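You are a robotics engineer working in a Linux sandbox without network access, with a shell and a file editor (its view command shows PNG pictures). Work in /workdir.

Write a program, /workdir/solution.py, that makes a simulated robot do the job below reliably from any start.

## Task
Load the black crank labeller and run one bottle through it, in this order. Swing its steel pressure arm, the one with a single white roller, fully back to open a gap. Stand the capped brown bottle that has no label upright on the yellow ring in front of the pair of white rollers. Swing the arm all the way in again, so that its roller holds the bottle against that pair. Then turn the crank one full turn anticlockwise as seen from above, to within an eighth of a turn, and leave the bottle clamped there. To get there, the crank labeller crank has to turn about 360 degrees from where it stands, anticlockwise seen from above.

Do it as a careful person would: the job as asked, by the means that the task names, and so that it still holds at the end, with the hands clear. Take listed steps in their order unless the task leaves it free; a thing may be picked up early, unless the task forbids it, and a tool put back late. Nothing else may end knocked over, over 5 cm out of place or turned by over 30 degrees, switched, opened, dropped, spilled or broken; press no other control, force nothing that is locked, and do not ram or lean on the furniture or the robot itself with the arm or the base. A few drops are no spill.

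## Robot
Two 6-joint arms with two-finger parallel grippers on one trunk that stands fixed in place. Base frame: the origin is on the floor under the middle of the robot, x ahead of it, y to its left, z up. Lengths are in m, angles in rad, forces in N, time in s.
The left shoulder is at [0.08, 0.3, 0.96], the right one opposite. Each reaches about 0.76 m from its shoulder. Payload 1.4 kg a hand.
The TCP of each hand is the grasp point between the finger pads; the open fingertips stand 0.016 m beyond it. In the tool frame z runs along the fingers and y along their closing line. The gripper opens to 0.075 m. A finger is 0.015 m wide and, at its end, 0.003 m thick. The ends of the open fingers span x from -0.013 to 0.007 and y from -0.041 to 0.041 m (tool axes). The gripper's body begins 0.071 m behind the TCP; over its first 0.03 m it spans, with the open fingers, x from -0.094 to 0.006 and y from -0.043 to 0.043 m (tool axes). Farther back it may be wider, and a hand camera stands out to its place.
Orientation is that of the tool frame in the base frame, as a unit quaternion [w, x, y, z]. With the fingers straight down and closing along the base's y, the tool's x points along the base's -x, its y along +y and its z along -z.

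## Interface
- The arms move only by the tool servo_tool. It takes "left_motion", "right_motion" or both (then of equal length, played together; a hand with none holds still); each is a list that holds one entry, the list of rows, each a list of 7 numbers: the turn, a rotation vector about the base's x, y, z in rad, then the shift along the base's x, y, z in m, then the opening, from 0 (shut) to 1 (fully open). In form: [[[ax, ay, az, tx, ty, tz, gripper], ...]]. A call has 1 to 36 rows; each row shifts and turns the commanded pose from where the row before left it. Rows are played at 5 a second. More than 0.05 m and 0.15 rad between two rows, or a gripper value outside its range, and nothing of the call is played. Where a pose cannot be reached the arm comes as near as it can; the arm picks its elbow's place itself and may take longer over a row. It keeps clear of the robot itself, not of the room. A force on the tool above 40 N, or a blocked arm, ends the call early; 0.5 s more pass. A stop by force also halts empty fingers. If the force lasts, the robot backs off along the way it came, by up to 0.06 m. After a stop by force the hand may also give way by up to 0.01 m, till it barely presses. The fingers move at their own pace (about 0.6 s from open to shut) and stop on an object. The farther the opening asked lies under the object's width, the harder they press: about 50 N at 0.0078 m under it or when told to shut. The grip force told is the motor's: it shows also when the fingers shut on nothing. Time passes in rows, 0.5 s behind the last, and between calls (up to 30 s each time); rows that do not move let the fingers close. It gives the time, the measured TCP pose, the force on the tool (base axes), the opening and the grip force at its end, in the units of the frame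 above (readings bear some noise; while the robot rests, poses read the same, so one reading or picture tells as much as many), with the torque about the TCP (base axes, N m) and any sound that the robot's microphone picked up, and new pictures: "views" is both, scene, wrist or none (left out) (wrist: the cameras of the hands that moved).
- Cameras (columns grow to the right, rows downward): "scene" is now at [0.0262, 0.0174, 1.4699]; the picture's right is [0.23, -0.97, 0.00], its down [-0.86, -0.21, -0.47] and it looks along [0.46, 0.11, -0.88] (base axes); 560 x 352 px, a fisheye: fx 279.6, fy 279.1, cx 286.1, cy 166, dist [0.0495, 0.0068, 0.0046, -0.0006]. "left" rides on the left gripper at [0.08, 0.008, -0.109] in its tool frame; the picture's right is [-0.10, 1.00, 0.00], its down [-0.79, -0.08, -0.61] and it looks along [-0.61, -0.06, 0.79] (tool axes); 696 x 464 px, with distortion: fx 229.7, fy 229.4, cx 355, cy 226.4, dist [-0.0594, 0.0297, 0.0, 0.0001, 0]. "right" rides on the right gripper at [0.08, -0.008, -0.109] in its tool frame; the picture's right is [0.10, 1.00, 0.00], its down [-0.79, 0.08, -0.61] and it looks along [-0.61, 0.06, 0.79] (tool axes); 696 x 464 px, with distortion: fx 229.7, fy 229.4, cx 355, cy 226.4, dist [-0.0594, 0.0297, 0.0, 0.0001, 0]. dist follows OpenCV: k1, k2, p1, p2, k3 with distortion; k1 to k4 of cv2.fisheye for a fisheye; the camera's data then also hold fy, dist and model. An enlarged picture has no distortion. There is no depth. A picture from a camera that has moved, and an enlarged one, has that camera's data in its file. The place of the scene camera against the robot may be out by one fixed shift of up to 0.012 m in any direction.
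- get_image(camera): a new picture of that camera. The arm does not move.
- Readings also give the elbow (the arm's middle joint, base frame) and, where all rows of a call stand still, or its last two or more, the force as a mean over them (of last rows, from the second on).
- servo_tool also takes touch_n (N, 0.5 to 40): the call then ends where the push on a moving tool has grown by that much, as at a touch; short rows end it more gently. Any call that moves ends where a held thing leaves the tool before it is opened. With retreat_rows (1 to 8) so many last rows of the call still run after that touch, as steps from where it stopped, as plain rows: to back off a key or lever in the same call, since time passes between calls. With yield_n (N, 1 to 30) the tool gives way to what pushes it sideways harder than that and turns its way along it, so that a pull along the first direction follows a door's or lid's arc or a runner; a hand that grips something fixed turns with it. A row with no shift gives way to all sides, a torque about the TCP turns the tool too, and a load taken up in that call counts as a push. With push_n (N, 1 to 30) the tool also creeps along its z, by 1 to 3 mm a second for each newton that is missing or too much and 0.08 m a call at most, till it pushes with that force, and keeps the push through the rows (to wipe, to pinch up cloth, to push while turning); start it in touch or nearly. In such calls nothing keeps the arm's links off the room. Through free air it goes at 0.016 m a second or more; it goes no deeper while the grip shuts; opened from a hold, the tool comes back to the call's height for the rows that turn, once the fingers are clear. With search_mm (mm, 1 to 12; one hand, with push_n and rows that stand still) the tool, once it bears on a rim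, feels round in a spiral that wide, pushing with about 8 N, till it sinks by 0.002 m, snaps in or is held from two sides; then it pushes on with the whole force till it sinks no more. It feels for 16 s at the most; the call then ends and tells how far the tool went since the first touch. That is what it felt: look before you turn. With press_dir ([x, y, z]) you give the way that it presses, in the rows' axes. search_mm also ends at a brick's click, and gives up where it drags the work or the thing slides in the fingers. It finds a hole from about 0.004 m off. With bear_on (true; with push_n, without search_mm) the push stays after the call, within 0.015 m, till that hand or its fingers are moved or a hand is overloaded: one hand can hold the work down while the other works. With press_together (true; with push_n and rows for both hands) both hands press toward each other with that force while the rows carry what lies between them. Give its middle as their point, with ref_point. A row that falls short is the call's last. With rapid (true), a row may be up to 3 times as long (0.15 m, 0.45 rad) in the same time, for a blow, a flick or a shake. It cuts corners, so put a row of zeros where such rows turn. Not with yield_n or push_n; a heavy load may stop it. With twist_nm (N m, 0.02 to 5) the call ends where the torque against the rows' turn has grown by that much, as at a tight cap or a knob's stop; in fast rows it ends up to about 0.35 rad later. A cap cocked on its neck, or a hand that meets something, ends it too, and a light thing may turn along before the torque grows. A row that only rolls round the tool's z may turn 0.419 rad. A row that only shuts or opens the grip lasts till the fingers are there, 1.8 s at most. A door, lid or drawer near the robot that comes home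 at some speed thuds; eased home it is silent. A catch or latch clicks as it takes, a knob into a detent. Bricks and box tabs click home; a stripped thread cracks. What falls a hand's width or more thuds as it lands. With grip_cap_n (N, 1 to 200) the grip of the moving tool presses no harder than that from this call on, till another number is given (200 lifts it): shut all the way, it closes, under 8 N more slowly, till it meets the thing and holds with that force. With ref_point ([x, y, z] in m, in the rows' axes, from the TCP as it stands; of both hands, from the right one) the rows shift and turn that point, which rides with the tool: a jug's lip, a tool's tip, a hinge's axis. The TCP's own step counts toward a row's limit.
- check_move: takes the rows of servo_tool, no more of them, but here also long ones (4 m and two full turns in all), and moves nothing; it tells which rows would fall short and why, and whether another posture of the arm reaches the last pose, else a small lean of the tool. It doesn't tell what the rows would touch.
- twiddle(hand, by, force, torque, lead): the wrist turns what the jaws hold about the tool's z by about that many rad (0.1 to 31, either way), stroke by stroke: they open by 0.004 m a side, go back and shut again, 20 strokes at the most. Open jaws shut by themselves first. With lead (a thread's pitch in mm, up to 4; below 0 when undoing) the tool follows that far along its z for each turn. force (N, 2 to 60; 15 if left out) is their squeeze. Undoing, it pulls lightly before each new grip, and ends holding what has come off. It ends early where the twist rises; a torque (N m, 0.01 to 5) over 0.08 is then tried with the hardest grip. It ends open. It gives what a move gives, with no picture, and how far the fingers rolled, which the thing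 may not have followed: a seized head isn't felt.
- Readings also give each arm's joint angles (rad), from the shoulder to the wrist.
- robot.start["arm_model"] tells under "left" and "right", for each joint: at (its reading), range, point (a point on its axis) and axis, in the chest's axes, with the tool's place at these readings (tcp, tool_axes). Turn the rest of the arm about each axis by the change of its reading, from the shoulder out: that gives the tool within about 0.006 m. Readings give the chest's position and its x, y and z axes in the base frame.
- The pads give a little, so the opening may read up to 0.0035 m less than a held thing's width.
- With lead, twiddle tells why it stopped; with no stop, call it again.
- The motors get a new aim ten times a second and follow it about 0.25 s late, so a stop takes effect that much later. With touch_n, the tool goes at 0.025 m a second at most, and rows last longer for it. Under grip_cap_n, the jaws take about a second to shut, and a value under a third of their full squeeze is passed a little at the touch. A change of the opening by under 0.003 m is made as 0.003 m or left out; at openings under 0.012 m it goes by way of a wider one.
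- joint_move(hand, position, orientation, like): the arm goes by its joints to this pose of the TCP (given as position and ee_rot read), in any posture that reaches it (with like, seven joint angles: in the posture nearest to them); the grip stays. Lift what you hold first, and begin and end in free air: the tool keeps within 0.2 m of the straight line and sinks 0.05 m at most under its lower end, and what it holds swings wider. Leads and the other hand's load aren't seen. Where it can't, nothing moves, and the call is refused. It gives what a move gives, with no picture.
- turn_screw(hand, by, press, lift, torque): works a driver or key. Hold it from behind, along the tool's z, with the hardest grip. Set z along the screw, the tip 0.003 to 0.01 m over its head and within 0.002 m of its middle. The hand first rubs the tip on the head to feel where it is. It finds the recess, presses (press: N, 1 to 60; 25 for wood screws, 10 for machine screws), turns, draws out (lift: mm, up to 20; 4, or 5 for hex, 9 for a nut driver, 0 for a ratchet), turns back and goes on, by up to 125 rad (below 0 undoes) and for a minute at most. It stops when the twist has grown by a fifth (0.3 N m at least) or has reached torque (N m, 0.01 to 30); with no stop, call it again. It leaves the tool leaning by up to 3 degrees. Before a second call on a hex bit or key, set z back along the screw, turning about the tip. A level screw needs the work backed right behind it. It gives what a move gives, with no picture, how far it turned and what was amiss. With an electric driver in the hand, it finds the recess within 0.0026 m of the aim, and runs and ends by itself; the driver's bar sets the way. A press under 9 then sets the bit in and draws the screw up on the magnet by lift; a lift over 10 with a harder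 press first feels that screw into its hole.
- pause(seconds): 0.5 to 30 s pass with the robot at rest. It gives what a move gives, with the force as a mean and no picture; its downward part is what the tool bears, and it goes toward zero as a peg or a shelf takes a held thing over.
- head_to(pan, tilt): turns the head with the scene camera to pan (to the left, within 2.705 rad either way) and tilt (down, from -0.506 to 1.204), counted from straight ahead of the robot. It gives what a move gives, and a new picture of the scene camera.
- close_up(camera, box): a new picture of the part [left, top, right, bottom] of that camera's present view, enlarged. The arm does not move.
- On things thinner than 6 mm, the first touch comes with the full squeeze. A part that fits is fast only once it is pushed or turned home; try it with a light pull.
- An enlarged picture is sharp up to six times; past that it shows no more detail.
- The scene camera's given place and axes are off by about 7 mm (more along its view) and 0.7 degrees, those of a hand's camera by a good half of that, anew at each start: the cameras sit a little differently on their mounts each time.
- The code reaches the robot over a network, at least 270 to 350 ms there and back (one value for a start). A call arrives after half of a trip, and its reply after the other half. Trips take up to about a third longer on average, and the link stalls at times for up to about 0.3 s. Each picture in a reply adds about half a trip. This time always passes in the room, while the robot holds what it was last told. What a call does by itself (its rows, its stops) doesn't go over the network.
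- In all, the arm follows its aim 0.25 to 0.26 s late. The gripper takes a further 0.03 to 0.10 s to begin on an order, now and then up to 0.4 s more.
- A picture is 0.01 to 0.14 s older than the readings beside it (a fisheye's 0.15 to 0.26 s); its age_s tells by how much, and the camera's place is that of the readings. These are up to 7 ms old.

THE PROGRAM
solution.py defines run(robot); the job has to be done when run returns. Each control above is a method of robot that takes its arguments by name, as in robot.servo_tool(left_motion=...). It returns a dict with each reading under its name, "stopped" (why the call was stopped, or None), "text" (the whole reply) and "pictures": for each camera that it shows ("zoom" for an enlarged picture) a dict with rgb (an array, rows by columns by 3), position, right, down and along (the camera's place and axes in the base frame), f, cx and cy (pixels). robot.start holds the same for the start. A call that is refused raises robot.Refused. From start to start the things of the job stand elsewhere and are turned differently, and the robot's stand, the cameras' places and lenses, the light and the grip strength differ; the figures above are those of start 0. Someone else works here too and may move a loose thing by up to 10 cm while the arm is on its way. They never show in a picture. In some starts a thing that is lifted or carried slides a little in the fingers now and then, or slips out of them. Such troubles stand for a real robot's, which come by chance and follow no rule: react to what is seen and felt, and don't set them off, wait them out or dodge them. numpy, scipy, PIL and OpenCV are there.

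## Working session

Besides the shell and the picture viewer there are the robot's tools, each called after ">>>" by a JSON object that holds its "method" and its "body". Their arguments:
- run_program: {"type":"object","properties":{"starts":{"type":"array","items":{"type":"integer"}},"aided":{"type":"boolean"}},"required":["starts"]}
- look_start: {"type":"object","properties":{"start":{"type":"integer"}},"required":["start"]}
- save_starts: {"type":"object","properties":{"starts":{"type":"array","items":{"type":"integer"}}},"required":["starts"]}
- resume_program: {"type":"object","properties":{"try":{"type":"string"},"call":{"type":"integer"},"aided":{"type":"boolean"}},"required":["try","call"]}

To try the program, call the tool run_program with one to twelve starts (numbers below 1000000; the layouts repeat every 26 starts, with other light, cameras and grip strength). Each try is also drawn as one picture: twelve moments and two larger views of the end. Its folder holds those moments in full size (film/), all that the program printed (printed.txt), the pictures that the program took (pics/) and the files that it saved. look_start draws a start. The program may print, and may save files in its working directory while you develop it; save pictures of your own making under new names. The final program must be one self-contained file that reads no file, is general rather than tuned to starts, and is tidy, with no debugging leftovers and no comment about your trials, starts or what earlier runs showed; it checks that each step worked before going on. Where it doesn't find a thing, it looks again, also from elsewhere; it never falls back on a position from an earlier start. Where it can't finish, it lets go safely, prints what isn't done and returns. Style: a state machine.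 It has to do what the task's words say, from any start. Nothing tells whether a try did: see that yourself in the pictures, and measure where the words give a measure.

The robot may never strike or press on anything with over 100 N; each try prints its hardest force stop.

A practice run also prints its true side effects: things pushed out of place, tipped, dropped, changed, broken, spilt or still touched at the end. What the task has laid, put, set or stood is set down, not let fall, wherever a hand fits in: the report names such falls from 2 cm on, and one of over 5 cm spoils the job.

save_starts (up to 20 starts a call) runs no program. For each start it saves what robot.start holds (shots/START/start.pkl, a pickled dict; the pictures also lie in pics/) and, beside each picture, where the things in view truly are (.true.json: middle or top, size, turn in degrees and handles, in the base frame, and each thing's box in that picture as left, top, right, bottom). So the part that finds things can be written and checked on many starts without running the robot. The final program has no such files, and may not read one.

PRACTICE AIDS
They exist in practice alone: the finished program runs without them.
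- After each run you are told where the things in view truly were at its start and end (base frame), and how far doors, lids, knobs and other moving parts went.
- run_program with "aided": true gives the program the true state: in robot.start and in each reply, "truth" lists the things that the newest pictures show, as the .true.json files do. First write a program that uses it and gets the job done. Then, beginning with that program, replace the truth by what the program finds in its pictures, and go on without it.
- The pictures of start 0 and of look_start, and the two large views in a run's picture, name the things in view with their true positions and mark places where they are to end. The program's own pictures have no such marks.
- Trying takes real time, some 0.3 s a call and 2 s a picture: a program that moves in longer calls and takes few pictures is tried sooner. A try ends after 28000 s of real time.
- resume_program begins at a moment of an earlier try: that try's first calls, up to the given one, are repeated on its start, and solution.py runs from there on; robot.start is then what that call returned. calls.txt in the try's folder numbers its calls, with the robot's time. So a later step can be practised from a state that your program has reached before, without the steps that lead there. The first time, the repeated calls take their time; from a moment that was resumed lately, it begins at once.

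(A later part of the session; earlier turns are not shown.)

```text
truly, at the start (base frame, m): crank labeller pressure arm middle [0.571, 0.183, 0.965], turned to 50.0 degrees (shut 0.0, open 50.0); unlabelled full bottle middle [0.388, -0.104, 0.945], turned -113.0 degrees; labeller cradle top [0.62, 0.16, 0.93], turned -90.0 degrees; crank labeller crank middle [0.66, -0.043, 1.067], turned to 0.0 degrees (shut 0.0, open 360.0); open amber bottle middle [0.388, 0.43, 0.945], turned 0.0 degrees; bottle cap middle [0.4, -0.7, 0.986], turned 0.0 degrees; ginger syrup bottle middle [0.4, -0.7, 0.945], turned 0.0 degrees; crank labeller pressure roller middle [0.598, 0.16, 0.97], turned to -0.0 degrees (shut 0.0, open 360.0); unshrunk neck band middle [0.49, -0.64, 0.912], turned 0.0 degrees; bottle cap middle [0.4, -0.78, 0.986], turned 0.0 degrees; mint syrup bottle middle [0.4, -0.78, 0.945], turned 0.0 degrees; crank labeller left drive roller middle [0.648, 0.18, 0.958], turned to 0.0 degrees (shut 0.0, open 360.0); unshrunk neck band middle [0.539, -0.647, 0.912], turned 0.0 degrees; unshrunk neck band middle [0.498, -0.704, 0.912], turned 0.0 degrees; crank labeller right drive roller middle [0.648, 0.14, 0.958], turned to 0.0 degrees (shut 0.0, open 360.0); bottle cap middle [0.388, -0.104, 0.986], turned -113.0 degrees
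truly, at the end (base frame, m): crank labeller pressure arm middle [0.566, 0.183, 0.965], turned to 47.6 degrees (shut 0.0, open 50.0); unlabelled full bottle middle [0.624, 0.16, 0.976], turned -10.0 degrees; labeller cradle top [0.62, 0.16, 0.93], turned -90.0 degrees; crank labeller crank middle [0.656, -0.042, 1.067], turned to 353.7 degrees (shut 0.0, open 360.0); open amber bottle middle [0.388, 0.43, 0.945], turned 0.0 degrees; shrink oven door middle [0.658, -0.355, 1.039], turned to 0.0 degrees (shut 0.0, open 120.0); crank labeller pressure roller middle [0.594, 0.161, 0.97], turned to 502.8 degrees (shut 0.0, open 360.0); bottle cap middle [0.624, 0.16, 1.016], turned -10.0 degrees; shrink oven heat dial middle [0.658, -0.525, 1.078], turned to -0.0 degrees (shut 0.0, open 120.0); crank labeller left drive roller middle [0.648, 0.18, 0.958], turned to 479.7 degrees (shut 0.0, open 360.0); open amber bottle middle [0.388, 0.7, 0.945], turned 0.0 degrees; shrink oven run button middle [0.667, -0.505, 1.0], slid to -0.0 (shut 0.0, open 0.004); crank labeller right drive roller middle [0.648, 0.14, 0.958], turned to 479.2 degrees (shut 0.0, open 360.0); air rinser power switch middle [0.717, 0.515, 1.03], turned to 0.0 degrees (shut 0.0, open 90.0); bottle cap middle [0.4, -0.7, 0.986], turned 0.0 degrees; unshrunk neck band middle [0.49, -0.64, 0.912], turned 0.0 degrees
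truly, parts that move: crank labeller pressure arm turns from 0 (shut) to 50 (open) degrees: 50 at the start, -0 to 50 on the way, 47.6 at the end; crank labeller crank turns from 0 (shut) to 360 (open) degrees: 0 at the start, 0 to 353.7 on the way, 353.7 at the end; crank labeller pressure roller turns from 0 (shut) to 360 (open) degrees: -0 at the start, -1.5 to 502.8 on the way, 502.8 at the end; crank labeller left drive roller turns from 0 (shut) to 360 (open) degrees: 0 at the start, -2.3 to 480.6 on the way, 479.7 at the end; crank labeller right drive roller turns from 0 (shut) to 360 (open) degrees: 0 at the start, -2.4 to 479.9 on the way, 479.2 at the end; crank labeller label reel turns from 0 (shut) to 360 (open) degrees: 0 at the start, 0 to 103.9 on the way, 103.9 at the end; air rinser power switch turns from 0 (shut) to 90 (open) degrees: 0 at the start, 0 to 0 on the way, 0 at the end; air rinser rinse button slides from 0 (shut) to 4 (open) mm: -0 at the start, -0 to -0 on the way, -0 at the end
Done: the bottle is clamped and the crank turned.

start 304: the program ran to its end; ended at 351 s after 166 calls; force stops 0; side effects: none; picture: runs/022_start304/film.png
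truly, at the start (base frame, m): crank labeller pressure arm middle [0.571, 0.133, 0.965], turned to 50.0 degrees (shut 0.0, open 50.0); unlabelled full bottle middle [0.416, -0.186, 0.945], turned -91.0 degrees; labeller cradle top [0.62, 0.11, 0.93], turned -90.0 degrees; crank labeller crank middle [0.66, -0.093, 1.067], turned to 0.0 degrees (shut 0.0, open 360.0); open amber bottle middle [0.42, 0.38, 0.945], turned 0.0 degrees; bottle cap middle [0.416, -0.186, 0.986], turned -91.0 degrees; bottle cap middle [0.4, -0.75, 0.986], turned 0.0 degrees; ginger syrup bottle middle [0.4, -0.75, 0.945], turned 0.0 degrees; crank labeller pressure roller middle [0.598, 0.11, 0.97], turned to -0.0 degrees (shut 0.0, open 360.0); unshrunk neck band middle [0.49, -0.69, 0.912], turned 0.0 degrees; open amber bottle middle [0.42, 0.65, 0.945], turned 0.0 degrees; crank labeller left drive roller middle [0.648, 0.13, 0.958], turned to 0.0 degrees (shut 0.0, open 360.0); unshrunk neck band middle [0.539, -0.697, 0.912], turned 0.0 degrees; crank labeller right drive roller middle [0.648, 0.09, 0.958], turned to 0.0 degrees (shut 0.0, open 360.0); bottle cap middle [0.4, -0.83, 0.986], turned 0.0 degrees; unshrunk neck band middle [0.498, -0.754, 0.912], turned 0.0 degrees
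truly, at the end (base frame, m): crank labeller pressure arm middle [0.566, 0.133, 0.965], turned to 47.6 degrees (shut 0.0, open 50.0); unlabelled full bottle middle [0.624, 0.11, 0.976], turned 9.0 degrees; labeller cradle top [0.62, 0.11, 0.93], turned -90.0 degrees; crank labeller crank middle [0.657, -0.092, 1.067], turned to 354.9 degrees (shut 0.0, open 360.0); open amber bottle middle [0.42, 0.38, 0.945], turned 0.0 degrees; shrink oven door middle [0.658, -0.405, 1.039], turned to 0.0 degrees (shut 0.0, open 120.0); crank labeller pressure roller middle [0.594, 0.111, 0.97], turned to 522.1 degrees (shut 0.0, open 360.0); bottle cap middle [0.624, 0.11, 1.016], turned 9.0 degrees; shrink oven heat dial middle [0.658, -0.575, 1.078], turned to -0.0 degrees (shut 0.0, open 120.0); crank labeller left drive roller middle [0.648, 0.13, 0.958], turned to 477.0 degrees (shut 0.0, open 360.0); open amber bottle middle [0.42, 0.65, 0.945], turned 0.0 degrees; shrink oven run button middle [0.667, -0.555, 1.0], slid to -0.0 (shut 0.0, open 0.004); crank labeller right drive roller middle [0.648, 0.09, 0.958], turned to 477.3 degrees (shut 0.0, open 360.0); air rinser power switch middle [0.717, 0.465, 1.03], turned to 0.0 degrees (shut 0.0, open 90.0); bottle cap middle [0.4, -0.75, 0.986], turned 0.0 degrees; unshrunk neck band middle [0.49, -0.69, 0.912], turned 0.0 degrees
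truly, parts that move: crank labeller pressure arm turns from 0 (shut) to 50 (open) degrees: 50 at the start, -0 to 50 on the way, 47.6 at the end; crank labeller crank turns from 0 (shut) to 360 (open) degrees: 0 at the start, 0 to 354.9 on the way, 354.9 at the end; crank labeller pressure roller turns from 0 (shut) to 360 (open) degrees: -0 at the start, -0 to 522.1 on the way, 522.1 at the end; crank labeller left drive roller turns from 0 (shut) to 360 (open) degrees: 0 at the start, -3.2 to 477 on the way, 477 at the end; crank labeller right drive roller turns from 0 (shut) to 360 (open) degrees: 0 at the start, -5.9 to 477.3 on the way, 477.3 at the end; shrink oven door turns from 0 (shut) to 120 (open) degrees: 0 at the start, 0 to 0 on the way, 0 at the end; crank labeller label reel turns from 0 (shut) to 360 (open) degrees: 0 at the start, 0 to 103.7 on the way, 103.7 at the end; air rinser power switch turns from 0 (shut) to 90 (open) degrees: 0 at the start, 0 to 0 on the way, 0 at the end
Done: the bottle is clamped and the crank turned.

start 305: the program ran to its end; ended at 346 s after 171 calls; force stops 0; side effects: none; picture: runs/022_start305/film.png
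truly, at the start (base frame, m): crank labeller pressure arm middle [0.571, 0.183, 0.965], turned to 50.0 degrees (shut 0.0, open 50.0); unlabelled full bottle middle [0.413, -0.139, 0.945], turned -25.0 degrees; labeller cradle top [0.62, 0.16, 0.93], turned -90.0 degrees; crank labeller crank middle [0.66, -0.043, 1.067], turned to 0.0 degrees (shut 0.0, open 360.0); open amber bottle middle [0.4, 0.412, 0.945], turned 0.0 degrees; bottle cap middle [0.4, -0.7, 0.986], turned 0.0 degrees; ginger syrup bottle middle [0.4, -0.7, 0.945], turned 0.0 degrees; crank labeller pressure roller middle [0.598, 0.16, 0.97], turned to -0.0 degrees (shut 0.0, open 360.0); unshrunk neck band middle [0.49, -0.64, 0.912], turned 0.0 degrees; bottle cap middle [0.413, -0.139, 0.986], turned -25.0 degrees; bottle cap middle [0.4, -0.78, 0.986], turned 0.0 degrees; crank labeller left drive roller middle [0.648, 0.18, 0.958], turned to 0.0 degrees (shut 0.0, open 360.0); mint syrup bottle middle [0.4, -0.78, 0.945], turned 0.0 degrees; unshrunk neck band middle [0.539, -0.647, 0.912], turned 0.0 degrees; unshrunk neck band middle [0.498, -0.704, 0.912], turned 0.0 degrees; crank labeller right drive roller middle [0.648, 0.14, 0.958], turned to 0.0 degrees (shut 0.0, open 360.0)
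truly, at the end (base frame, m): crank labeller pressure arm middle [0.566, 0.183, 0.965], turned to 47.6 degrees (shut 0.0, open 50.0); unlabelled full bottle middle [0.624, 0.16, 0.976], turned 56.0 degrees; labeller cradle top [0.62, 0.16, 0.93], turned -90.0 degrees; crank labeller crank middle [0.658, -0.042, 1.067], turned to 356.6 degrees (shut 0.0, open 360.0); open amber bottle middle [0.4, 0.412, 0.945], turned 0.0 degrees; shrink oven door middle [0.658, -0.355, 1.039], turned to 0.0 degrees (shut 0.0, open 120.0); crank labeller pressure roller middle [0.594, 0.161, 0.97], turned to 549.0 degrees (shut 0.0, open 360.0); bottle cap middle [0.624, 0.16, 1.016], turned 56.0 degrees; open amber bottle middle [0.4, 0.682, 0.945], turned 0.0 degrees; crank labeller left drive roller middle [0.648, 0.18, 0.958], turned to 484.6 degrees (shut 0.0, open 360.0); shrink oven heat dial middle [0.658, -0.525, 1.078], turned to 0.0 degrees (shut 0.0, open 120.0); crank labeller right drive roller middle [0.648, 0.14, 0.958], turned to 482.9 degrees (shut 0.0, open 360.0); shrink oven run button middle [0.667, -0.505, 1.0], slid to -0.0 (shut 0.0, open 0.004); air rinser power switch middle [0.717, 0.515, 1.03], turned to 0.0 degrees (shut 0.0, open 90.0); bottle cap middle [0.4, -0.7, 0.986], turned 0.0 degrees; unshrunk neck band middle [0.49, -0.64, 0.912], turned 0.0 degrees
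truly, parts that move: crank labeller pressure arm turns from 0 (shut) to 50 (open) degrees: 50 at the start, -0 to 50 on the way, 47.6 at the end; crank labeller crank turns from 0 (shut) to 360 (open) degrees: 0 at the start, 0 to 356.6 on the way, 356.6 at the end; crank labeller pressure roller turns from 0 (shut) to 360 (open) degrees: -0 at the start, -0 to 549.3 on the way, 549 at the end; crank labeller left drive roller turns from 0 (shut) to 360 (open) degrees: 0 at the start, 0 to 486.8 on the way, 484.6 at the end; crank labeller right drive roller turns from 0 (shut) to 360 (open) degrees: 0 at the start, -0.1 to 485.1 on the way, 482.9 at the end; crank labeller label reel turns from 0 (shut) to 360 (open) degrees: 0 at the start, 0 to 104.9 on the way, 104.9 at the end; air rinser power switch turns from 0 (shut) to 90 (open) degrees: 0 at the start, 0 to 0 on the way, 0 at the end; air rinser rinse button slides from 0 (shut) to 4 (open) mm: -0 at the start, -0 to -0 on the way, -0 at the end
Done: the bottle is clamped and the crank turned.

start 306: the program ran to its end; ended at 347 s after 167 calls; force stops 0; side effects: none; picture: runs/022_start306/film.png
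truly, at the start (base frame, m): crank labeller pressure arm middle [0.571, 0.133, 0.965], turned to 50.0 degrees (shut 0.0, open 50.0); unlabelled full bottle middle [0.391, -0.157, 0.945], turned 118.0 degrees; labeller cradle top [0.62, 0.11, 0.93], turned -90.0 degrees; crank labeller crank middle [0.66, -0.093, 1.067], turned to 0.0 degrees (shut 0.0, open 360.0); open amber bottle middle [0.387, 0.38, 0.945], turned 0.0 degrees; bottle cap middle [0.391, -0.157, 0.986], turned 118.0 degrees; bottle cap middle [0.4, -0.75, 0.986], turned 0.0 degrees; ginger syrup bottle middle [0.4, -0.75, 0.945], turned 0.0 degrees; crank labeller pressure roller middle [0.598, 0.11, 0.97], turned to -0.0 degrees (shut 0.0, open 360.0); open amber bottle middle [0.387, 0.65, 0.945], turned 0.0 degrees; crank labeller left drive roller middle [0.648, 0.13, 0.958], turned to 0.0 degrees (shut 0.0, open 360.0); unshrunk neck band middle [0.539, -0.697, 0.912], turned 0.0 degrees; bottle cap middle [0.4, -0.83, 0.986], turned 0.0 degrees; unshrunk neck band middle [0.498, -0.754, 0.912], turned 0.0 degrees; crank labeller right drive roller middle [0.648, 0.09, 0.958], turned to 0.0 degrees (shut 0.0, open 360.0); shrink oven door middle [0.658, -0.405, 1.039], turned to 0.0 degrees (shut 0.0, open 120.0)
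truly, at the end (base frame, m): crank labeller pressure arm middle [0.566, 0.133, 0.965], turned to 47.6 degrees (shut 0.0, open 50.0); unlabelled full bottle middle [0.624, 0.11, 0.976], turned -146.0 degrees; labeller cradle top [0.62, 0.11, 0.93], turned -90.0 degrees; crank labeller crank middle [0.656, -0.092, 1.067], turned to 354.5 degrees (shut 0.0, open 360.0); open amber bottle middle [0.387, 0.38, 0.945], turned 0.0 degrees; shrink oven door middle [0.658, -0.405, 1.039], turned to 0.0 degrees (shut 0.0, open 120.0); crank labeller pressure roller middle [0.594, 0.111, 0.97], turned to 516.5 degrees (shut 0.0, open 360.0); bottle cap middle [0.624, 0.11, 1.016], turned -146.0 degrees; crank labeller left drive roller middle [0.648, 0.13, 0.958], turned to 478.5 degrees (shut 0.0, open 360.0); shrink oven heat dial middle [0.658, -0.575, 1.078], turned to 0.0 degrees (shut 0.0, open 120.0); open amber bottle middle [0.387, 0.65, 0.945], turned 0.0 degrees; crank labeller right drive roller middle [0.648, 0.09, 0.958], turned to 477.9 degrees (shut 0.0, open 360.0); shrink oven run button middle [0.667, -0.555, 1.0], slid to -0.0 (shut 0.0, open 0.004); air rinser power switch middle [0.717, 0.465, 1.03], turned to 0.0 degrees (shut 0.0, open 90.0); bottle cap middle [0.4, -0.75, 0.986], turned 0.0 degrees; unshrunk neck band middle [0.49, -0.69, 0.912], turned 0.0 degrees
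truly, parts that move: crank labeller pressure arm turns from 0 (shut) to 50 (open) degrees: 50 at the start, -0 to 50 on the way, 47.6 at the end; crank labeller crank turns from 0 (shut) to 360 (open) degrees: 0 at the start, 0 to 354.5 on the way, 354.5 at the end; crank labeller pressure roller turns from 0 (shut) to 360 (open) degrees: -0 at the start, -0 to 516.5 on the way, 516.5 at the end; crank labeller left drive roller turns from 0 (shut) to 360 (open) degrees: 0 at the start, -1.6 to 478.5 on the way, 478.5 at the end; crank labeller right drive roller turns from 0 (shut) to 360 (open) degrees: 0 at the start, -3 to 477.9 on the way, 477.9 at the end; shrink oven door turns from 0 (shut) to 120 (open) degrees: 0 at the start, 0 to 0 on the way, 0 at the end; crank labeller label reel turns from 0 (shut) to 360 (open) degrees: 0 at the start, 0 to 105.3 on the way, 105.3 at the end; air rinser power switch turns from 0 (shut) to 90 (open) degrees: 0 at the start, 0 to 0 on the way, 0 at the end
Done: the bottle is clamped and the crank turned.

start 307: the program ran to its end; ended at 318 s after 153 calls; force stops 0; side effects: none; picture: runs/022_start307/film.png
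truly, at the start (base frame, m): crank labeller pressure arm middle [0.571, 0.183, 0.965], turned to 50.0 degrees (shut 0.0, open 50.0); unlabelled full bottle middle [0.401, -0.124, 0.945], turned 105.0 degrees; labeller cradle top [0.62, 0.16, 0.93], turned -90.0 degrees; crank labeller crank middle [0.66, -0.043, 1.067], turned to 0.0 degrees (shut 0.0, open 360.0); open amber bottle middle [0.382, 0.43, 0.945], turned 0.0 degrees; bottle cap middle [0.4, -0.7, 0.986], turned 0.0 degrees; ginger syrup bottle middle [0.4, -0.7, 0.945], turned 0.0 degrees; crank labeller pressure roller middle [0.598, 0.16, 0.97], turned to -0.0 degrees (shut 0.0, open 360.0); unshrunk neck band middle [0.49, -0.64, 0.912], turned 0.0 degrees; bottle cap middle [0.4, -0.78, 0.986], turned 0.0 degrees; crank labeller left drive roller middle [0.648, 0.18, 0.958], turned to 0.0 degrees (shut 0.0, open 360.0); mint syrup bottle middle [0.4, -0.78, 0.945], turned 0.0 degrees; bottle cap middle [0.401, -0.124, 0.986], turned 105.0 degrees; unshrunk neck band middle [0.539, -0.647, 0.912], turned 0.0 degrees; unshrunk neck band middle [0.498, -0.704, 0.912], turned 0.0 degrees; crank labeller right drive roller middle [0.648, 0.14, 0.958], turned to 0.0 degrees (shut 0.0, open 360.0)
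truly, at the end (base frame, m): crank labeller pressure arm middle [0.566, 0.183, 0.965], turned to 47.6 degrees (shut 0.0, open 50.0); unlabelled full bottle middle [0.624, 0.16, 0.976], turned -168.0 degrees; labeller cradle top [0.62, 0.16, 0.93], turned -90.0 degrees; crank labeller crank middle [0.658, -0.043, 1.067], turned to 357.3 degrees (shut 0.0, open 360.0); open amber bottle middle [0.382, 0.43, 0.945], turned 0.0 degrees; shrink oven door middle [0.658, -0.355, 1.039], turned to 0.0 degrees (shut 0.0, open 120.0); crank labeller pressure roller middle [0.594, 0.161, 0.97], turned to 526.5 degrees (shut 0.0, open 360.0); bottle cap middle [0.624, 0.16, 1.016], turned -168.0 degrees; crank labeller left drive roller middle [0.648, 0.18, 0.958], turned to 480.2 degrees (shut 0.0, open 360.0); shrink oven heat dial middle [0.658, -0.525, 1.078], turned to -0.0 degrees (shut 0.0, open 120.0); open amber bottle middle [0.382, 0.7, 0.945], turned 0.0 degrees; crank labeller right drive roller middle [0.648, 0.14, 0.958], turned to 479.8 degrees (shut 0.0, open 360.0); shrink oven run button middle [0.667, -0.505, 1.0], slid to -0.0 (shut 0.0, open 0.004); air rinser power switch middle [0.717, 0.515, 1.03], turned to 0.0 degrees (shut 0.0, open 90.0); bottle cap middle [0.4, -0.7, 0.986], turned 0.0 degrees; unshrunk neck band middle [0.49, -0.64, 0.912], turned 0.0 degrees
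truly, parts that move: crank labeller pressure arm turns from 0 (shut) to 50 (open) degrees: 50 at the start, -0 to 50 on the way, 47.6 at the end; crank labeller crank turns from 0 (shut) to 360 (open) degrees: 0 at the start, 0 to 357.3 on the way, 357.3 at the end; crank labeller pressure roller turns from 0 (shut) to 360 (open) degrees: -0 at the start, -0 to 527.7 on the way, 526.5 at the end; crank labeller left drive roller turns from 0 (shut) to 360 (open) degrees: 0 at the start, 0 to 480.2 on the way, 480.2 at the end; crank labeller right drive roller turns from 0 (shut) to 360 (open) degrees: 0 at the start, -1.8 to 479.8 on the way, 479.8 at the end; crank labeller label reel turns from 0 (shut) to 360 (open) degrees: 0 at the start, 0 to 104.3 on the way, 104.3 at the end; air rinser power switch turns from 0 (shut) to 90 (open) degrees: 0 at the start, 0 to 0 on the way, 0 at the end; air rinser rinse button slides from 0 (shut) to 4 (open) mm: -0 at the start, -0 to -0 on the way, -0 at the end
Done: the bottle is clamped and the crank turned.

start 308: the program ran to its end; ended at 326 s after 156 calls; force stops 0; side effects: none; picture: runs/022_start308/film.png
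truly, at the start (base frame, m): crank labeller pressure arm middle [0.571, 0.183, 0.965], turned to 50.0 degrees (shut 0.0, open 50.0); unlabelled full bottle middle [0.388, -0.12, 0.945], turned 0.0 degrees; labeller cradle top [0.62, 0.16, 0.93], turned -90.0 degrees; crank labeller crank middle [0.66, -0.043, 1.067], turned to 0.0 degrees (shut 0.0, open 360.0); open amber bottle middle [0.388, 0.43, 0.945], turned 0.0 degrees; bottle cap middle [0.4, -0.7, 0.986], turned 0.0 degrees; ginger syrup bottle middle [0.4, -0.7, 0.945], turned 0.0 degrees; crank labeller pressure roller middle [0.598, 0.16, 0.97], turned to -0.0 degrees (shut 0.0, open 360.0); unshrunk neck band middle [0.49, -0.64, 0.912], turned 0.0 degrees; bottle cap middle [0.4, -0.78, 0.986], turned 0.0 degrees; mint syrup bottle middle [0.4, -0.78, 0.945], turned 0.0 degrees; crank labeller left drive roller middle [0.648, 0.18, 0.958], turned to 0.0 degrees (shut 0.0, open 360.0); unshrunk neck band middle [0.539, -0.647, 0.912], turned 0.0 degrees; unshrunk neck band middle [0.498, -0.704, 0.912], turned 0.0 degrees; bottle cap middle [0.388, -0.12, 0.986], turned 0.0 degrees; crank labeller right drive roller middle [0.648, 0.14, 0.958], turned to 0.0 degrees (shut 0.0, open 360.0)
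truly, at the end (base frame, m): crank labeller pressure arm middle [0.566, 0.183, 0.965], turned to 47.6 degrees (shut 0.0, open 50.0); unlabelled full bottle middle [0.624, 0.16, 0.976], turned 78.0 degrees; labeller cradle top [0.62, 0.16, 0.93], turned -90.0 degrees; crank labeller crank middle [0.659, -0.043, 1.067], turned to 357.9 degrees (shut 0.0, open 360.0); open amber bottle middle [0.388, 0.43, 0.945], turned 0.0 degrees; shrink oven door middle [0.658, -0.355, 1.039], turned to 0.0 degrees (shut 0.0, open 120.0); crank labeller pressure roller middle [0.594, 0.161, 0.97], turned to 570.0 degrees (shut 0.0, open 360.0); bottle cap middle [0.624, 0.16, 1.016], turned 78.0 degrees; crank labeller left drive roller middle [0.648, 0.18, 0.958], turned to 485.5 degrees (shut 0.0, open 360.0); shrink oven heat dial middle [0.658, -0.525, 1.078], turned to -0.0 degrees (shut 0.0, open 120.0); open amber bottle middle [0.388, 0.7, 0.945], turned 0.0 degrees; crank labeller right drive roller middle [0.648, 0.14, 0.958], turned to 485.4 degrees (shut 0.0, open 360.0); shrink oven run button middle [0.667, -0.505, 1.0], slid to -0.0 (shut 0.0, open 0.004); air rinser power switch middle [0.717, 0.515, 1.03], turned to 0.0 degrees (shut 0.0, open 90.0); bottle cap middle [0.4, -0.7, 0.986], turned 0.0 degrees; air rinser rinse button middle [0.727, 0.515, 0.96], slid to -0.0 (shut 0.0, open 0.004)
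truly, parts that move: crank labeller pressure arm turns from 0 (shut) to 50 (open) degrees: 50 at the start, -0 to 50 on the way, 47.6 at the end; crank labeller crank turns from 0 (shut) to 360 (open) degrees: 0 at the start, 0 to 357.9 on the way, 357.9 at the end; crank labeller pressure roller turns from 0 (shut) to 360 (open) degrees: -0 at the start, -0 to 570 on the way, 570 at the end; crank labeller left drive roller turns from 0 (shut) to 360 (open) degrees: 0 at the start, 0 to 485.8 on the way, 485.5 at the end; crank labeller right drive roller turns from 0 (shut) to 360 (open) degrees: 0 at the start, -1.4 to 485.5 on the way, 485.4 at the end; crank labeller label reel turns from 0 (shut) to 360 (open) degrees: 0 at the start, 0 to 104.9 on the way, 104.9 at the end; air rinser power switch turns from 0 (shut) to 90 (open) degrees: 0 at the start, 0 to 0 on the way, 0 at the end; air rinser rinse button slides from 0 (shut) to 4 (open) mm: -0 at the start, -0 to -0 on the way, -0 at the end
Done: the bottle is clamped and the crank turned.

start 309: the program ran to its end; ended at 353 s after 167 calls; force stops 0; side effects: none; picture: runs/022_start309/film.png
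truly, at the start (base frame, m): crank labeller pressure arm middle [0.571, 0.183, 0.965], turned to 50.0 degrees (shut 0.0, open 50.0); unlabelled full bottle middle [0.399, -0.11, 0.945], turned -168.0 degrees; labeller cradle top [0.62, 0.16, 0.93], turned -90.0 degrees; crank labeller crank middle [0.66, -0.043, 1.067], turned to 0.0 degrees (shut 0.0, open 360.0); open amber bottle middle [0.4, 0.449, 0.945], turned 0.0 degrees; bottle cap middle [0.4, -0.7, 0.986], turned 0.0 degrees; ginger syrup bottle middle [0.4, -0.7, 0.945], turned 0.0 degrees; crank labeller pressure roller middle [0.598, 0.16, 0.97], turned to -0.0 degrees (shut 0.0, open 360.0); unshrunk neck band middle [0.49, -0.64, 0.912], turned 0.0 degrees; bottle cap middle [0.4, -0.78, 0.986], turned 0.0 degrees; mint syrup bottle middle [0.4, -0.78, 0.945], turned 0.0 degrees; crank labeller left drive roller middle [0.648, 0.18, 0.958], turned to 0.0 degrees (shut 0.0, open 360.0); unshrunk neck band middle [0.539, -0.647, 0.912], turned 0.0 degrees; unshrunk neck band middle [0.498, -0.704, 0.912], turned 0.0 degrees; crank labeller right drive roller middle [0.648, 0.14, 0.958], turned to 0.0 degrees (shut 0.0, open 360.0); bottle cap middle [0.399, -0.11, 0.986], turned -168.0 degrees
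truly, at the end (base frame, m): crank labeller pressure arm middle [0.566, 0.183, 0.965], turned to 47.5 degrees (shut 0.0, open 50.0); unlabelled full bottle middle [0.624, 0.16, 0.976], turned -77.0 degrees; labeller cradle top [0.62, 0.16, 0.93], turned -90.0 degrees; crank labeller crank middle [0.658, -0.043, 1.067], turned to 356.9 degrees (shut 0.0, open 360.0); open amber bottle middle [0.4, 0.449, 0.945], turned 0.0 degrees; shrink oven door middle [0.658, -0.355, 1.039], turned to 0.0 degrees (shut 0.0, open 120.0); crank labeller pressure roller middle [0.594, 0.161, 0.97], turned to 526.3 degrees (shut 0.0, open 360.0); bottle cap middle [0.624, 0.16, 1.016], turned -77.0 degrees; crank labeller left drive roller middle [0.648, 0.18, 0.958], turned to 481.9 degrees (shut 0.0, open 360.0); shrink oven heat dial middle [0.658, -0.525, 1.078], turned to 0.0 degrees (shut 0.0, open 120.0); shrink oven run button middle [0.667, -0.505, 1.0], slid to -0.0 (shut 0.0, open 0.004); crank labeller right drive roller middle [0.648, 0.14, 0.958], turned to 481.1 degrees (shut 0.0, open 360.0); air rinser power switch middle [0.717, 0.515, 1.03], turned to 0.0 degrees (shut 0.0, open 90.0); open amber bottle middle [0.4, 0.719, 0.945], turned 0.0 degrees; bottle cap middle [0.4, -0.7, 0.986], turned 0.0 degrees; unshrunk neck band middle [0.49, -0.64, 0.912], turned 0.0 degrees
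truly, parts that move: crank labeller pressure arm turns from 0 (shut) to 50 (open) degrees: 50 at the start, -0 to 50 on the way, 47.5 at the end; crank labeller crank turns from 0 (shut) to 360 (open) degrees: 0 at the start, -0.1 to 356.9 on the way, 356.9 at the end; crank labeller pressure roller turns from 0 (shut) to 360 (open) degrees: -0 at the start, -0 to 526.3 on the way, 526.3 at the end; crank labeller left drive roller turns from 0 (shut) to 360 (open) degrees: 0 at the start, 0 to 481.9 on the way, 481.9 at the end; crank labeller right drive roller turns from 0 (shut) to 360 (open) degrees: 0 at the start, -1.1 to 481.1 on the way, 481.1 at the end; crank labeller label reel turns from 0 (shut) to 360 (open) degrees: 0 at the start, 0 to 104.7 on the way, 104.7 at the end; air rinser power switch turns from 0 (shut) to 90 (open) degrees: 0 at the start, 0 to 0 on the way, 0 at the end; air rinser rinse button slides from 0 (shut) to 4 (open) mm: -0 at the start, -0 to -0 on the way, -0 at the end
Done: the bottle is clamped and the crank turned.

start 310: the program ran to its end; ended at 372 s after 168 calls; force stops 0; side effects: none; picture: runs/022_start310/film.png
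truly, at the start (base frame, m): crank labeller pressure arm middle [0.571, 0.183, 0.965], turned to 50.0 degrees (shut 0.0, open 50.0); unlabelled full bottle middle [0.389, -0.129, 0.945], turned -108.0 degrees; labeller cradle top [0.62, 0.16, 0.93], turned -90.0 degrees; crank labeller crank middle [0.66, -0.043, 1.067], turned to 0.0 degrees (shut 0.0, open 360.0); open amber bottle middle [0.4, 0.446, 0.945], turned 0.0 degrees; bottle cap middle [0.4, -0.7, 0.986], turned 0.0 degrees; ginger syrup bottle middle [0.4, -0.7, 0.945], turned 0.0 degrees; crank labeller pressure roller middle [0.598, 0.16, 0.97], turned to -0.0 degrees (shut 0.0, open 360.0); unshrunk neck band middle [0.49, -0.64, 0.912], turned 0.0 degrees; bottle cap middle [0.4, -0.78, 0.986], turned 0.0 degrees; bottle cap middle [0.389, -0.129, 0.986], turned -108.0 degrees; mint syrup bottle middle [0.4, -0.78, 0.945], turned 0.0 degrees; crank labeller left drive roller middle [0.648, 0.18, 0.958], turned to 0.0 degrees (shut 0.0, open 360.0); unshrunk neck band middle [0.539, -0.647, 0.912], turned 0.0 degrees; unshrunk neck band middle [0.498, -0.704, 0.912], turned 0.0 degrees; crank labeller right drive roller middle [0.648, 0.14, 0.958], turned to 0.0 degrees (shut 0.0, open 360.0)
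truly, at the end (base frame, m): crank labeller pressure arm middle [0.566, 0.183, 0.965], turned to 47.6 degrees (shut 0.0, open 50.0); unlabelled full bottle middle [0.624, 0.16, 0.976], turned -11.0 degrees; labeller cradle top [0.62, 0.16, 0.93], turned -90.0 degrees; crank labeller crank middle [0.658, -0.042, 1.067], turned to 356.3 degrees (shut 0.0, open 360.0); open amber bottle middle [0.4, 0.446, 0.945], turned 0.0 degrees; shrink oven door middle [0.658, -0.355, 1.039], turned to 0.0 degrees (shut 0.0, open 120.0); crank labeller pressure roller middle [0.594, 0.161, 0.97], turned to 516.5 degrees (shut 0.0, open 360.0); bottle cap middle [0.624, 0.16, 1.016], turned -11.0 degrees; crank labeller left drive roller middle [0.648, 0.18, 0.958], turned to 482.5 degrees (shut 0.0, open 360.0); shrink oven heat dial middle [0.658, -0.525, 1.078], turned to -0.0 degrees (shut 0.0, open 120.0); crank labeller right drive roller middle [0.648, 0.14, 0.958], turned to 481.0 degrees (shut 0.0, open 360.0); shrink oven run button middle [0.667, -0.505, 1.0], slid to -0.0 (shut 0.0, open 0.004); open amber bottle middle [0.4, 0.716, 0.945], turned 0.0 degrees; air rinser power switch middle [0.717, 0.515, 1.03], turned to 0.0 degrees (shut 0.0, open 90.0); bottle cap middle [0.4, -0.7, 0.986], turned 0.0 degrees; unshrunk neck band middle [0.49, -0.64, 0.912], turned 0.0 degrees
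truly, parts that move: crank labeller pressure arm turns from 0 (shut) to 50 (open) degrees: 50 at the start, -0 to 50 on the way, 47.6 at the end; crank labeller crank turns from 0 (shut) to 360 (open) degrees: 0 at the start, 0 to 356.3 on the way, 356.3 at the end; crank labeller pressure roller turns from 0 (shut) to 360 (open) degrees: -0 at the start, -0 to 516.7 on the way, 516.5 at the end; crank labeller left drive roller turns from 0 (shut) to 360 (open) degrees: 0 at the start, -3 to 483.4 on the way, 482.5 at the end; crank labeller right drive roller turns from 0 (shut) to 360 (open) degrees: 0 at the start, -3.9 to 481.8 on the way, 481 at the end; crank labeller label reel turns from 0 (shut) to 360 (open) degrees: 0 at the start, 0 to 104.8 on the way, 104.8 at the end; air rinser power switch turns from 0 (shut) to 90 (open) degrees: 0 at the start, 0 to 0 on the way, 0 at the end; air rinser rinse button slides from 0 (shut) to 4 (open) mm: -0 at the start, -0 to -0 on the way, -0 at the end
Done: the bottle is clamped and the crank turned.

start 311: the program ran to its end; ended at 350 s after 175 calls; force stops 0; side effects: none; picture: runs/022_start311/film.png
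truly, at the start (base frame, m): crank labeller pressure arm middle [0.571, 0.133, 0.965], turned to 50.0 degrees (shut 0.0, open 50.0); unlabelled full bottle middle [0.396, -0.183, 0.945], turned 158.0 degrees; labeller cradle top [0.62, 0.11, 0.93], turned -90.0 degrees; crank labeller crank middle [0.66, -0.093, 1.067], turned to 0.0 degrees (shut 0.0, open 360.0); open amber bottle middle [0.4, 0.38, 0.945], turned 0.0 degrees; bottle cap middle [0.396, -0.183, 0.986], turned 158.0 degrees; bottle cap middle [0.4, -0.75, 0.986], turned 0.0 degrees; ginger syrup bottle middle [0.4, -0.75, 0.945], turned 0.0 degrees; crank labeller pressure roller middle [0.598, 0.11, 0.97], turned to -0.0 degrees (shut 0.0, open 360.0); open amber bottle middle [0.4, 0.65, 0.945], turned 0.0 degrees; crank labeller left drive roller middle [0.648, 0.13, 0.958], turned to 0.0 degrees (shut 0.0, open 360.0); unshrunk neck band middle [0.539, -0.697, 0.912], turned 0.0 degrees; bottle cap middle [0.4, -0.83, 0.986], turned 0.0 degrees; crank labeller right drive roller middle [0.648, 0.09, 0.958], turned to 0.0 degrees (shut 0.0, open 360.0); unshrunk neck band middle [0.498, -0.754, 0.912], turned 0.0 degrees; mint syrup bottle middle [0.4, -0.83, 0.945], turned 0.0 degrees
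truly, at the end (base frame, m): crank labeller pressure arm middle [0.566, 0.133, 0.965], turned to 47.5 degrees (shut 0.0, open 50.0); unlabelled full bottle middle [0.624, 0.11, 0.976], turned -106.0 degrees; labeller cradle top [0.62, 0.11, 0.93], turned -90.0 degrees; crank labeller crank middle [0.657, -0.092, 1.067], turned to 355.0 degrees (shut 0.0, open 360.0); open amber bottle middle [0.4, 0.38, 0.945], turned 0.0 degrees; shrink oven door middle [0.658, -0.405, 1.039], turned to 0.0 degrees (shut 0.0, open 120.0); crank labeller pressure roller middle [0.594, 0.111, 0.97], turned to 518.9 degrees (shut 0.0, open 360.0); bottle cap middle [0.624, 0.11, 1.016], turned -106.0 degrees; shrink oven heat dial middle [0.658, -0.575, 1.078], turned to -0.0 degrees (shut 0.0, open 120.0); crank labeller left drive roller middle [0.648, 0.13, 0.958], turned to 475.8 degrees (shut 0.0, open 360.0); open amber bottle middle [0.4, 0.65, 0.945], turned 0.0 degrees; shrink oven run button middle [0.667, -0.555, 1.0], slid to -0.0 (shut 0.0, open 0.004); crank labeller right drive roller middle [0.648, 0.09, 0.958], turned to 474.4 degrees (shut 0.0, open 360.0); air rinser power switch middle [0.717, 0.465, 1.03], turned to 0.0 degrees (shut 0.0, open 90.0); bottle cap middle [0.4, -0.75, 0.986], turned 0.0 degrees; unshrunk neck band middle [0.49, -0.69, 0.912], turned 0.0 degrees
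truly, parts that move: crank labeller pressure arm turns from 0 (shut) to 50 (open) degrees: 50 at the start, -0 to 50 on the way, 47.5 at the end; crank labeller crank turns from 0 (shut) to 360 (open) degrees: 0 at the start, 0 to 355 on the way, 355 at the end; crank labeller pressure roller turns from 0 (shut) to 360 (open) degrees: -0 at the start, -0 to 519.4 on the way, 518.9 at the end; crank labeller left drive roller turns from 0 (shut) to 360 (open) degrees: 0 at the start, -1.8 to 475.8 on the way, 475.8 at the end; crank labeller right drive roller turns from 0 (shut) to 360 (open) degrees: 0 at the start, -4.2 to 474.4 on the way, 474.4 at the end; crank labeller label reel turns from 0 (shut) to 360 (open) degrees: 0 at the start, 0 to 105.6 on the way, 105.6 at the end; air rinser power switch turns from 0 (shut) to 90 (open) degrees: 0 at the start, 0 to 0 on the way, 0 at the end; air rinser rinse button slides from 0 (shut) to 4 (open) mm: -0 at the start, -0 to -0 on the way, -0 at the end
Done: the bottle is clamped and the crank turned.
```

```bash
cd /workdir && md5sum solution.py dev/final_a.py && for d in runs/022_start*; do echo "$d: $(tr '\n' '|' < $d/printed.txt)"; done; echo; for d in runs/020_start25 runs/021_start203; do echo "$d: $(tr '\n' '|' < $d/printed.txt)"; done; ls runs | tr '\n' ' '
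```

```text
ee64ecfcff8bd38d7c974eb1e615078d  solution.py
ee64ecfcff8bd38d7c974eb1e615078d  dev/final_a.py
runs/022_start300: Done: the bottle is clamped and the crank turned.|
runs/022_start301: Done: the bottle is clamped and the crank turned.|
runs/022_start302: Done: the bottle is clamped and the crank turned.|
runs/022_start303: Done: the bottle is clamped and the crank turned.|
runs/022_start304: Done: the bottle is clamped and the crank turned.|
runs/022_start305: Done: the bottle is clamped and the crank turned.|
runs/022_start306: Done: the bottle is clamped and the crank turned.|
runs/022_start307: Done: the bottle is clamped and the crank turned.|
runs/022_start308: Done: the bottle is clamped and the crank turned.|
runs/022_start309: Done: the bottle is clamped and the crank turned.|
runs/022_start310: Done: the bottle is clamped and the crank turned.|
runs/022_start311: Done: the bottle is clamped and the crank turned.|

runs/020_start25: Hitch: the left hand stopped: stopped in row 5 (left hand): the held thing left the tool; the commanded pose is now the measured one|Hitch: the bottle has slipped from the fingers|Done: the bottle is clamped and the crank turned.|
runs/021_start203: Hitch: the left hand stopped: stopped in row 5 (left hand): the held thing left the tool; the commanded pose is now the measured one|Hitch: the bottle has slipped from the fingers|Done: the bottle is clamped and the crank turned.|
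002_start1 004_start0 005_start0 006_start0 007_start0 008_start0 009_start0 010_start0 011_start0 012_start1 012_start18 012_start2 012_start20 012_start3 012_start4 012_start5 012_start6 012_start7 012_start8 013_start20 013_start3 013_start5 014_start1 015_start2 015_start20 015_start3 015_start4 015_start5 015_start7 016_start10 016_start11 016_start12 016_start13 016_start18 016_start25 016_start4 016_start6 016_start8 016_start9 017_start1003 017_start14 017_start15 017_start16 017_start17 017_start19 017_start20457 017_start21 017_start22 017_start23 017_start24 017_start333333 018_start100 018_start101 018_start102 018_start103 018_start104 018_start105 018_start106 018_start107 019_start0 019_start14 019_start15 019_start16 019_start19 019_start21 019_start23 019_start25 020_start13 020_start25 020_start456789 020_start54321 020_start7001 020_start98765 021_start200 021_start201 021_start202 021_start203 021_start204 021_start205 021_start206 021_start207 021_start208 021_start209 021_start210 021_start211 022_start300 022_start301 022_start302 022_start303 022_start304 022_start305 022_start306 022_start307 022_start308 022_start309 022_start310 022_start311 
```

View /workdir/runs/022_start311/film.png

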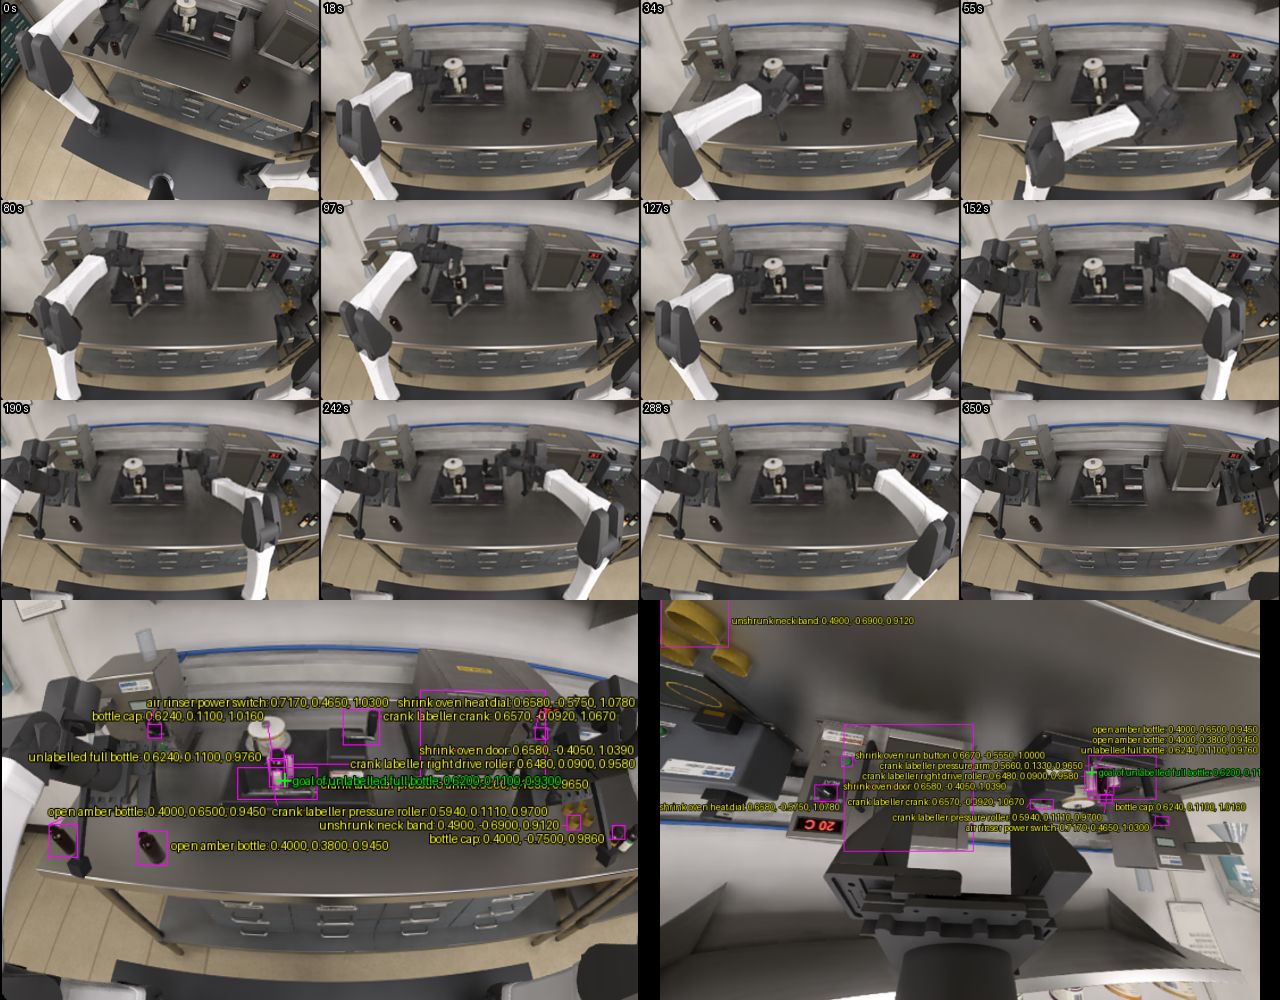

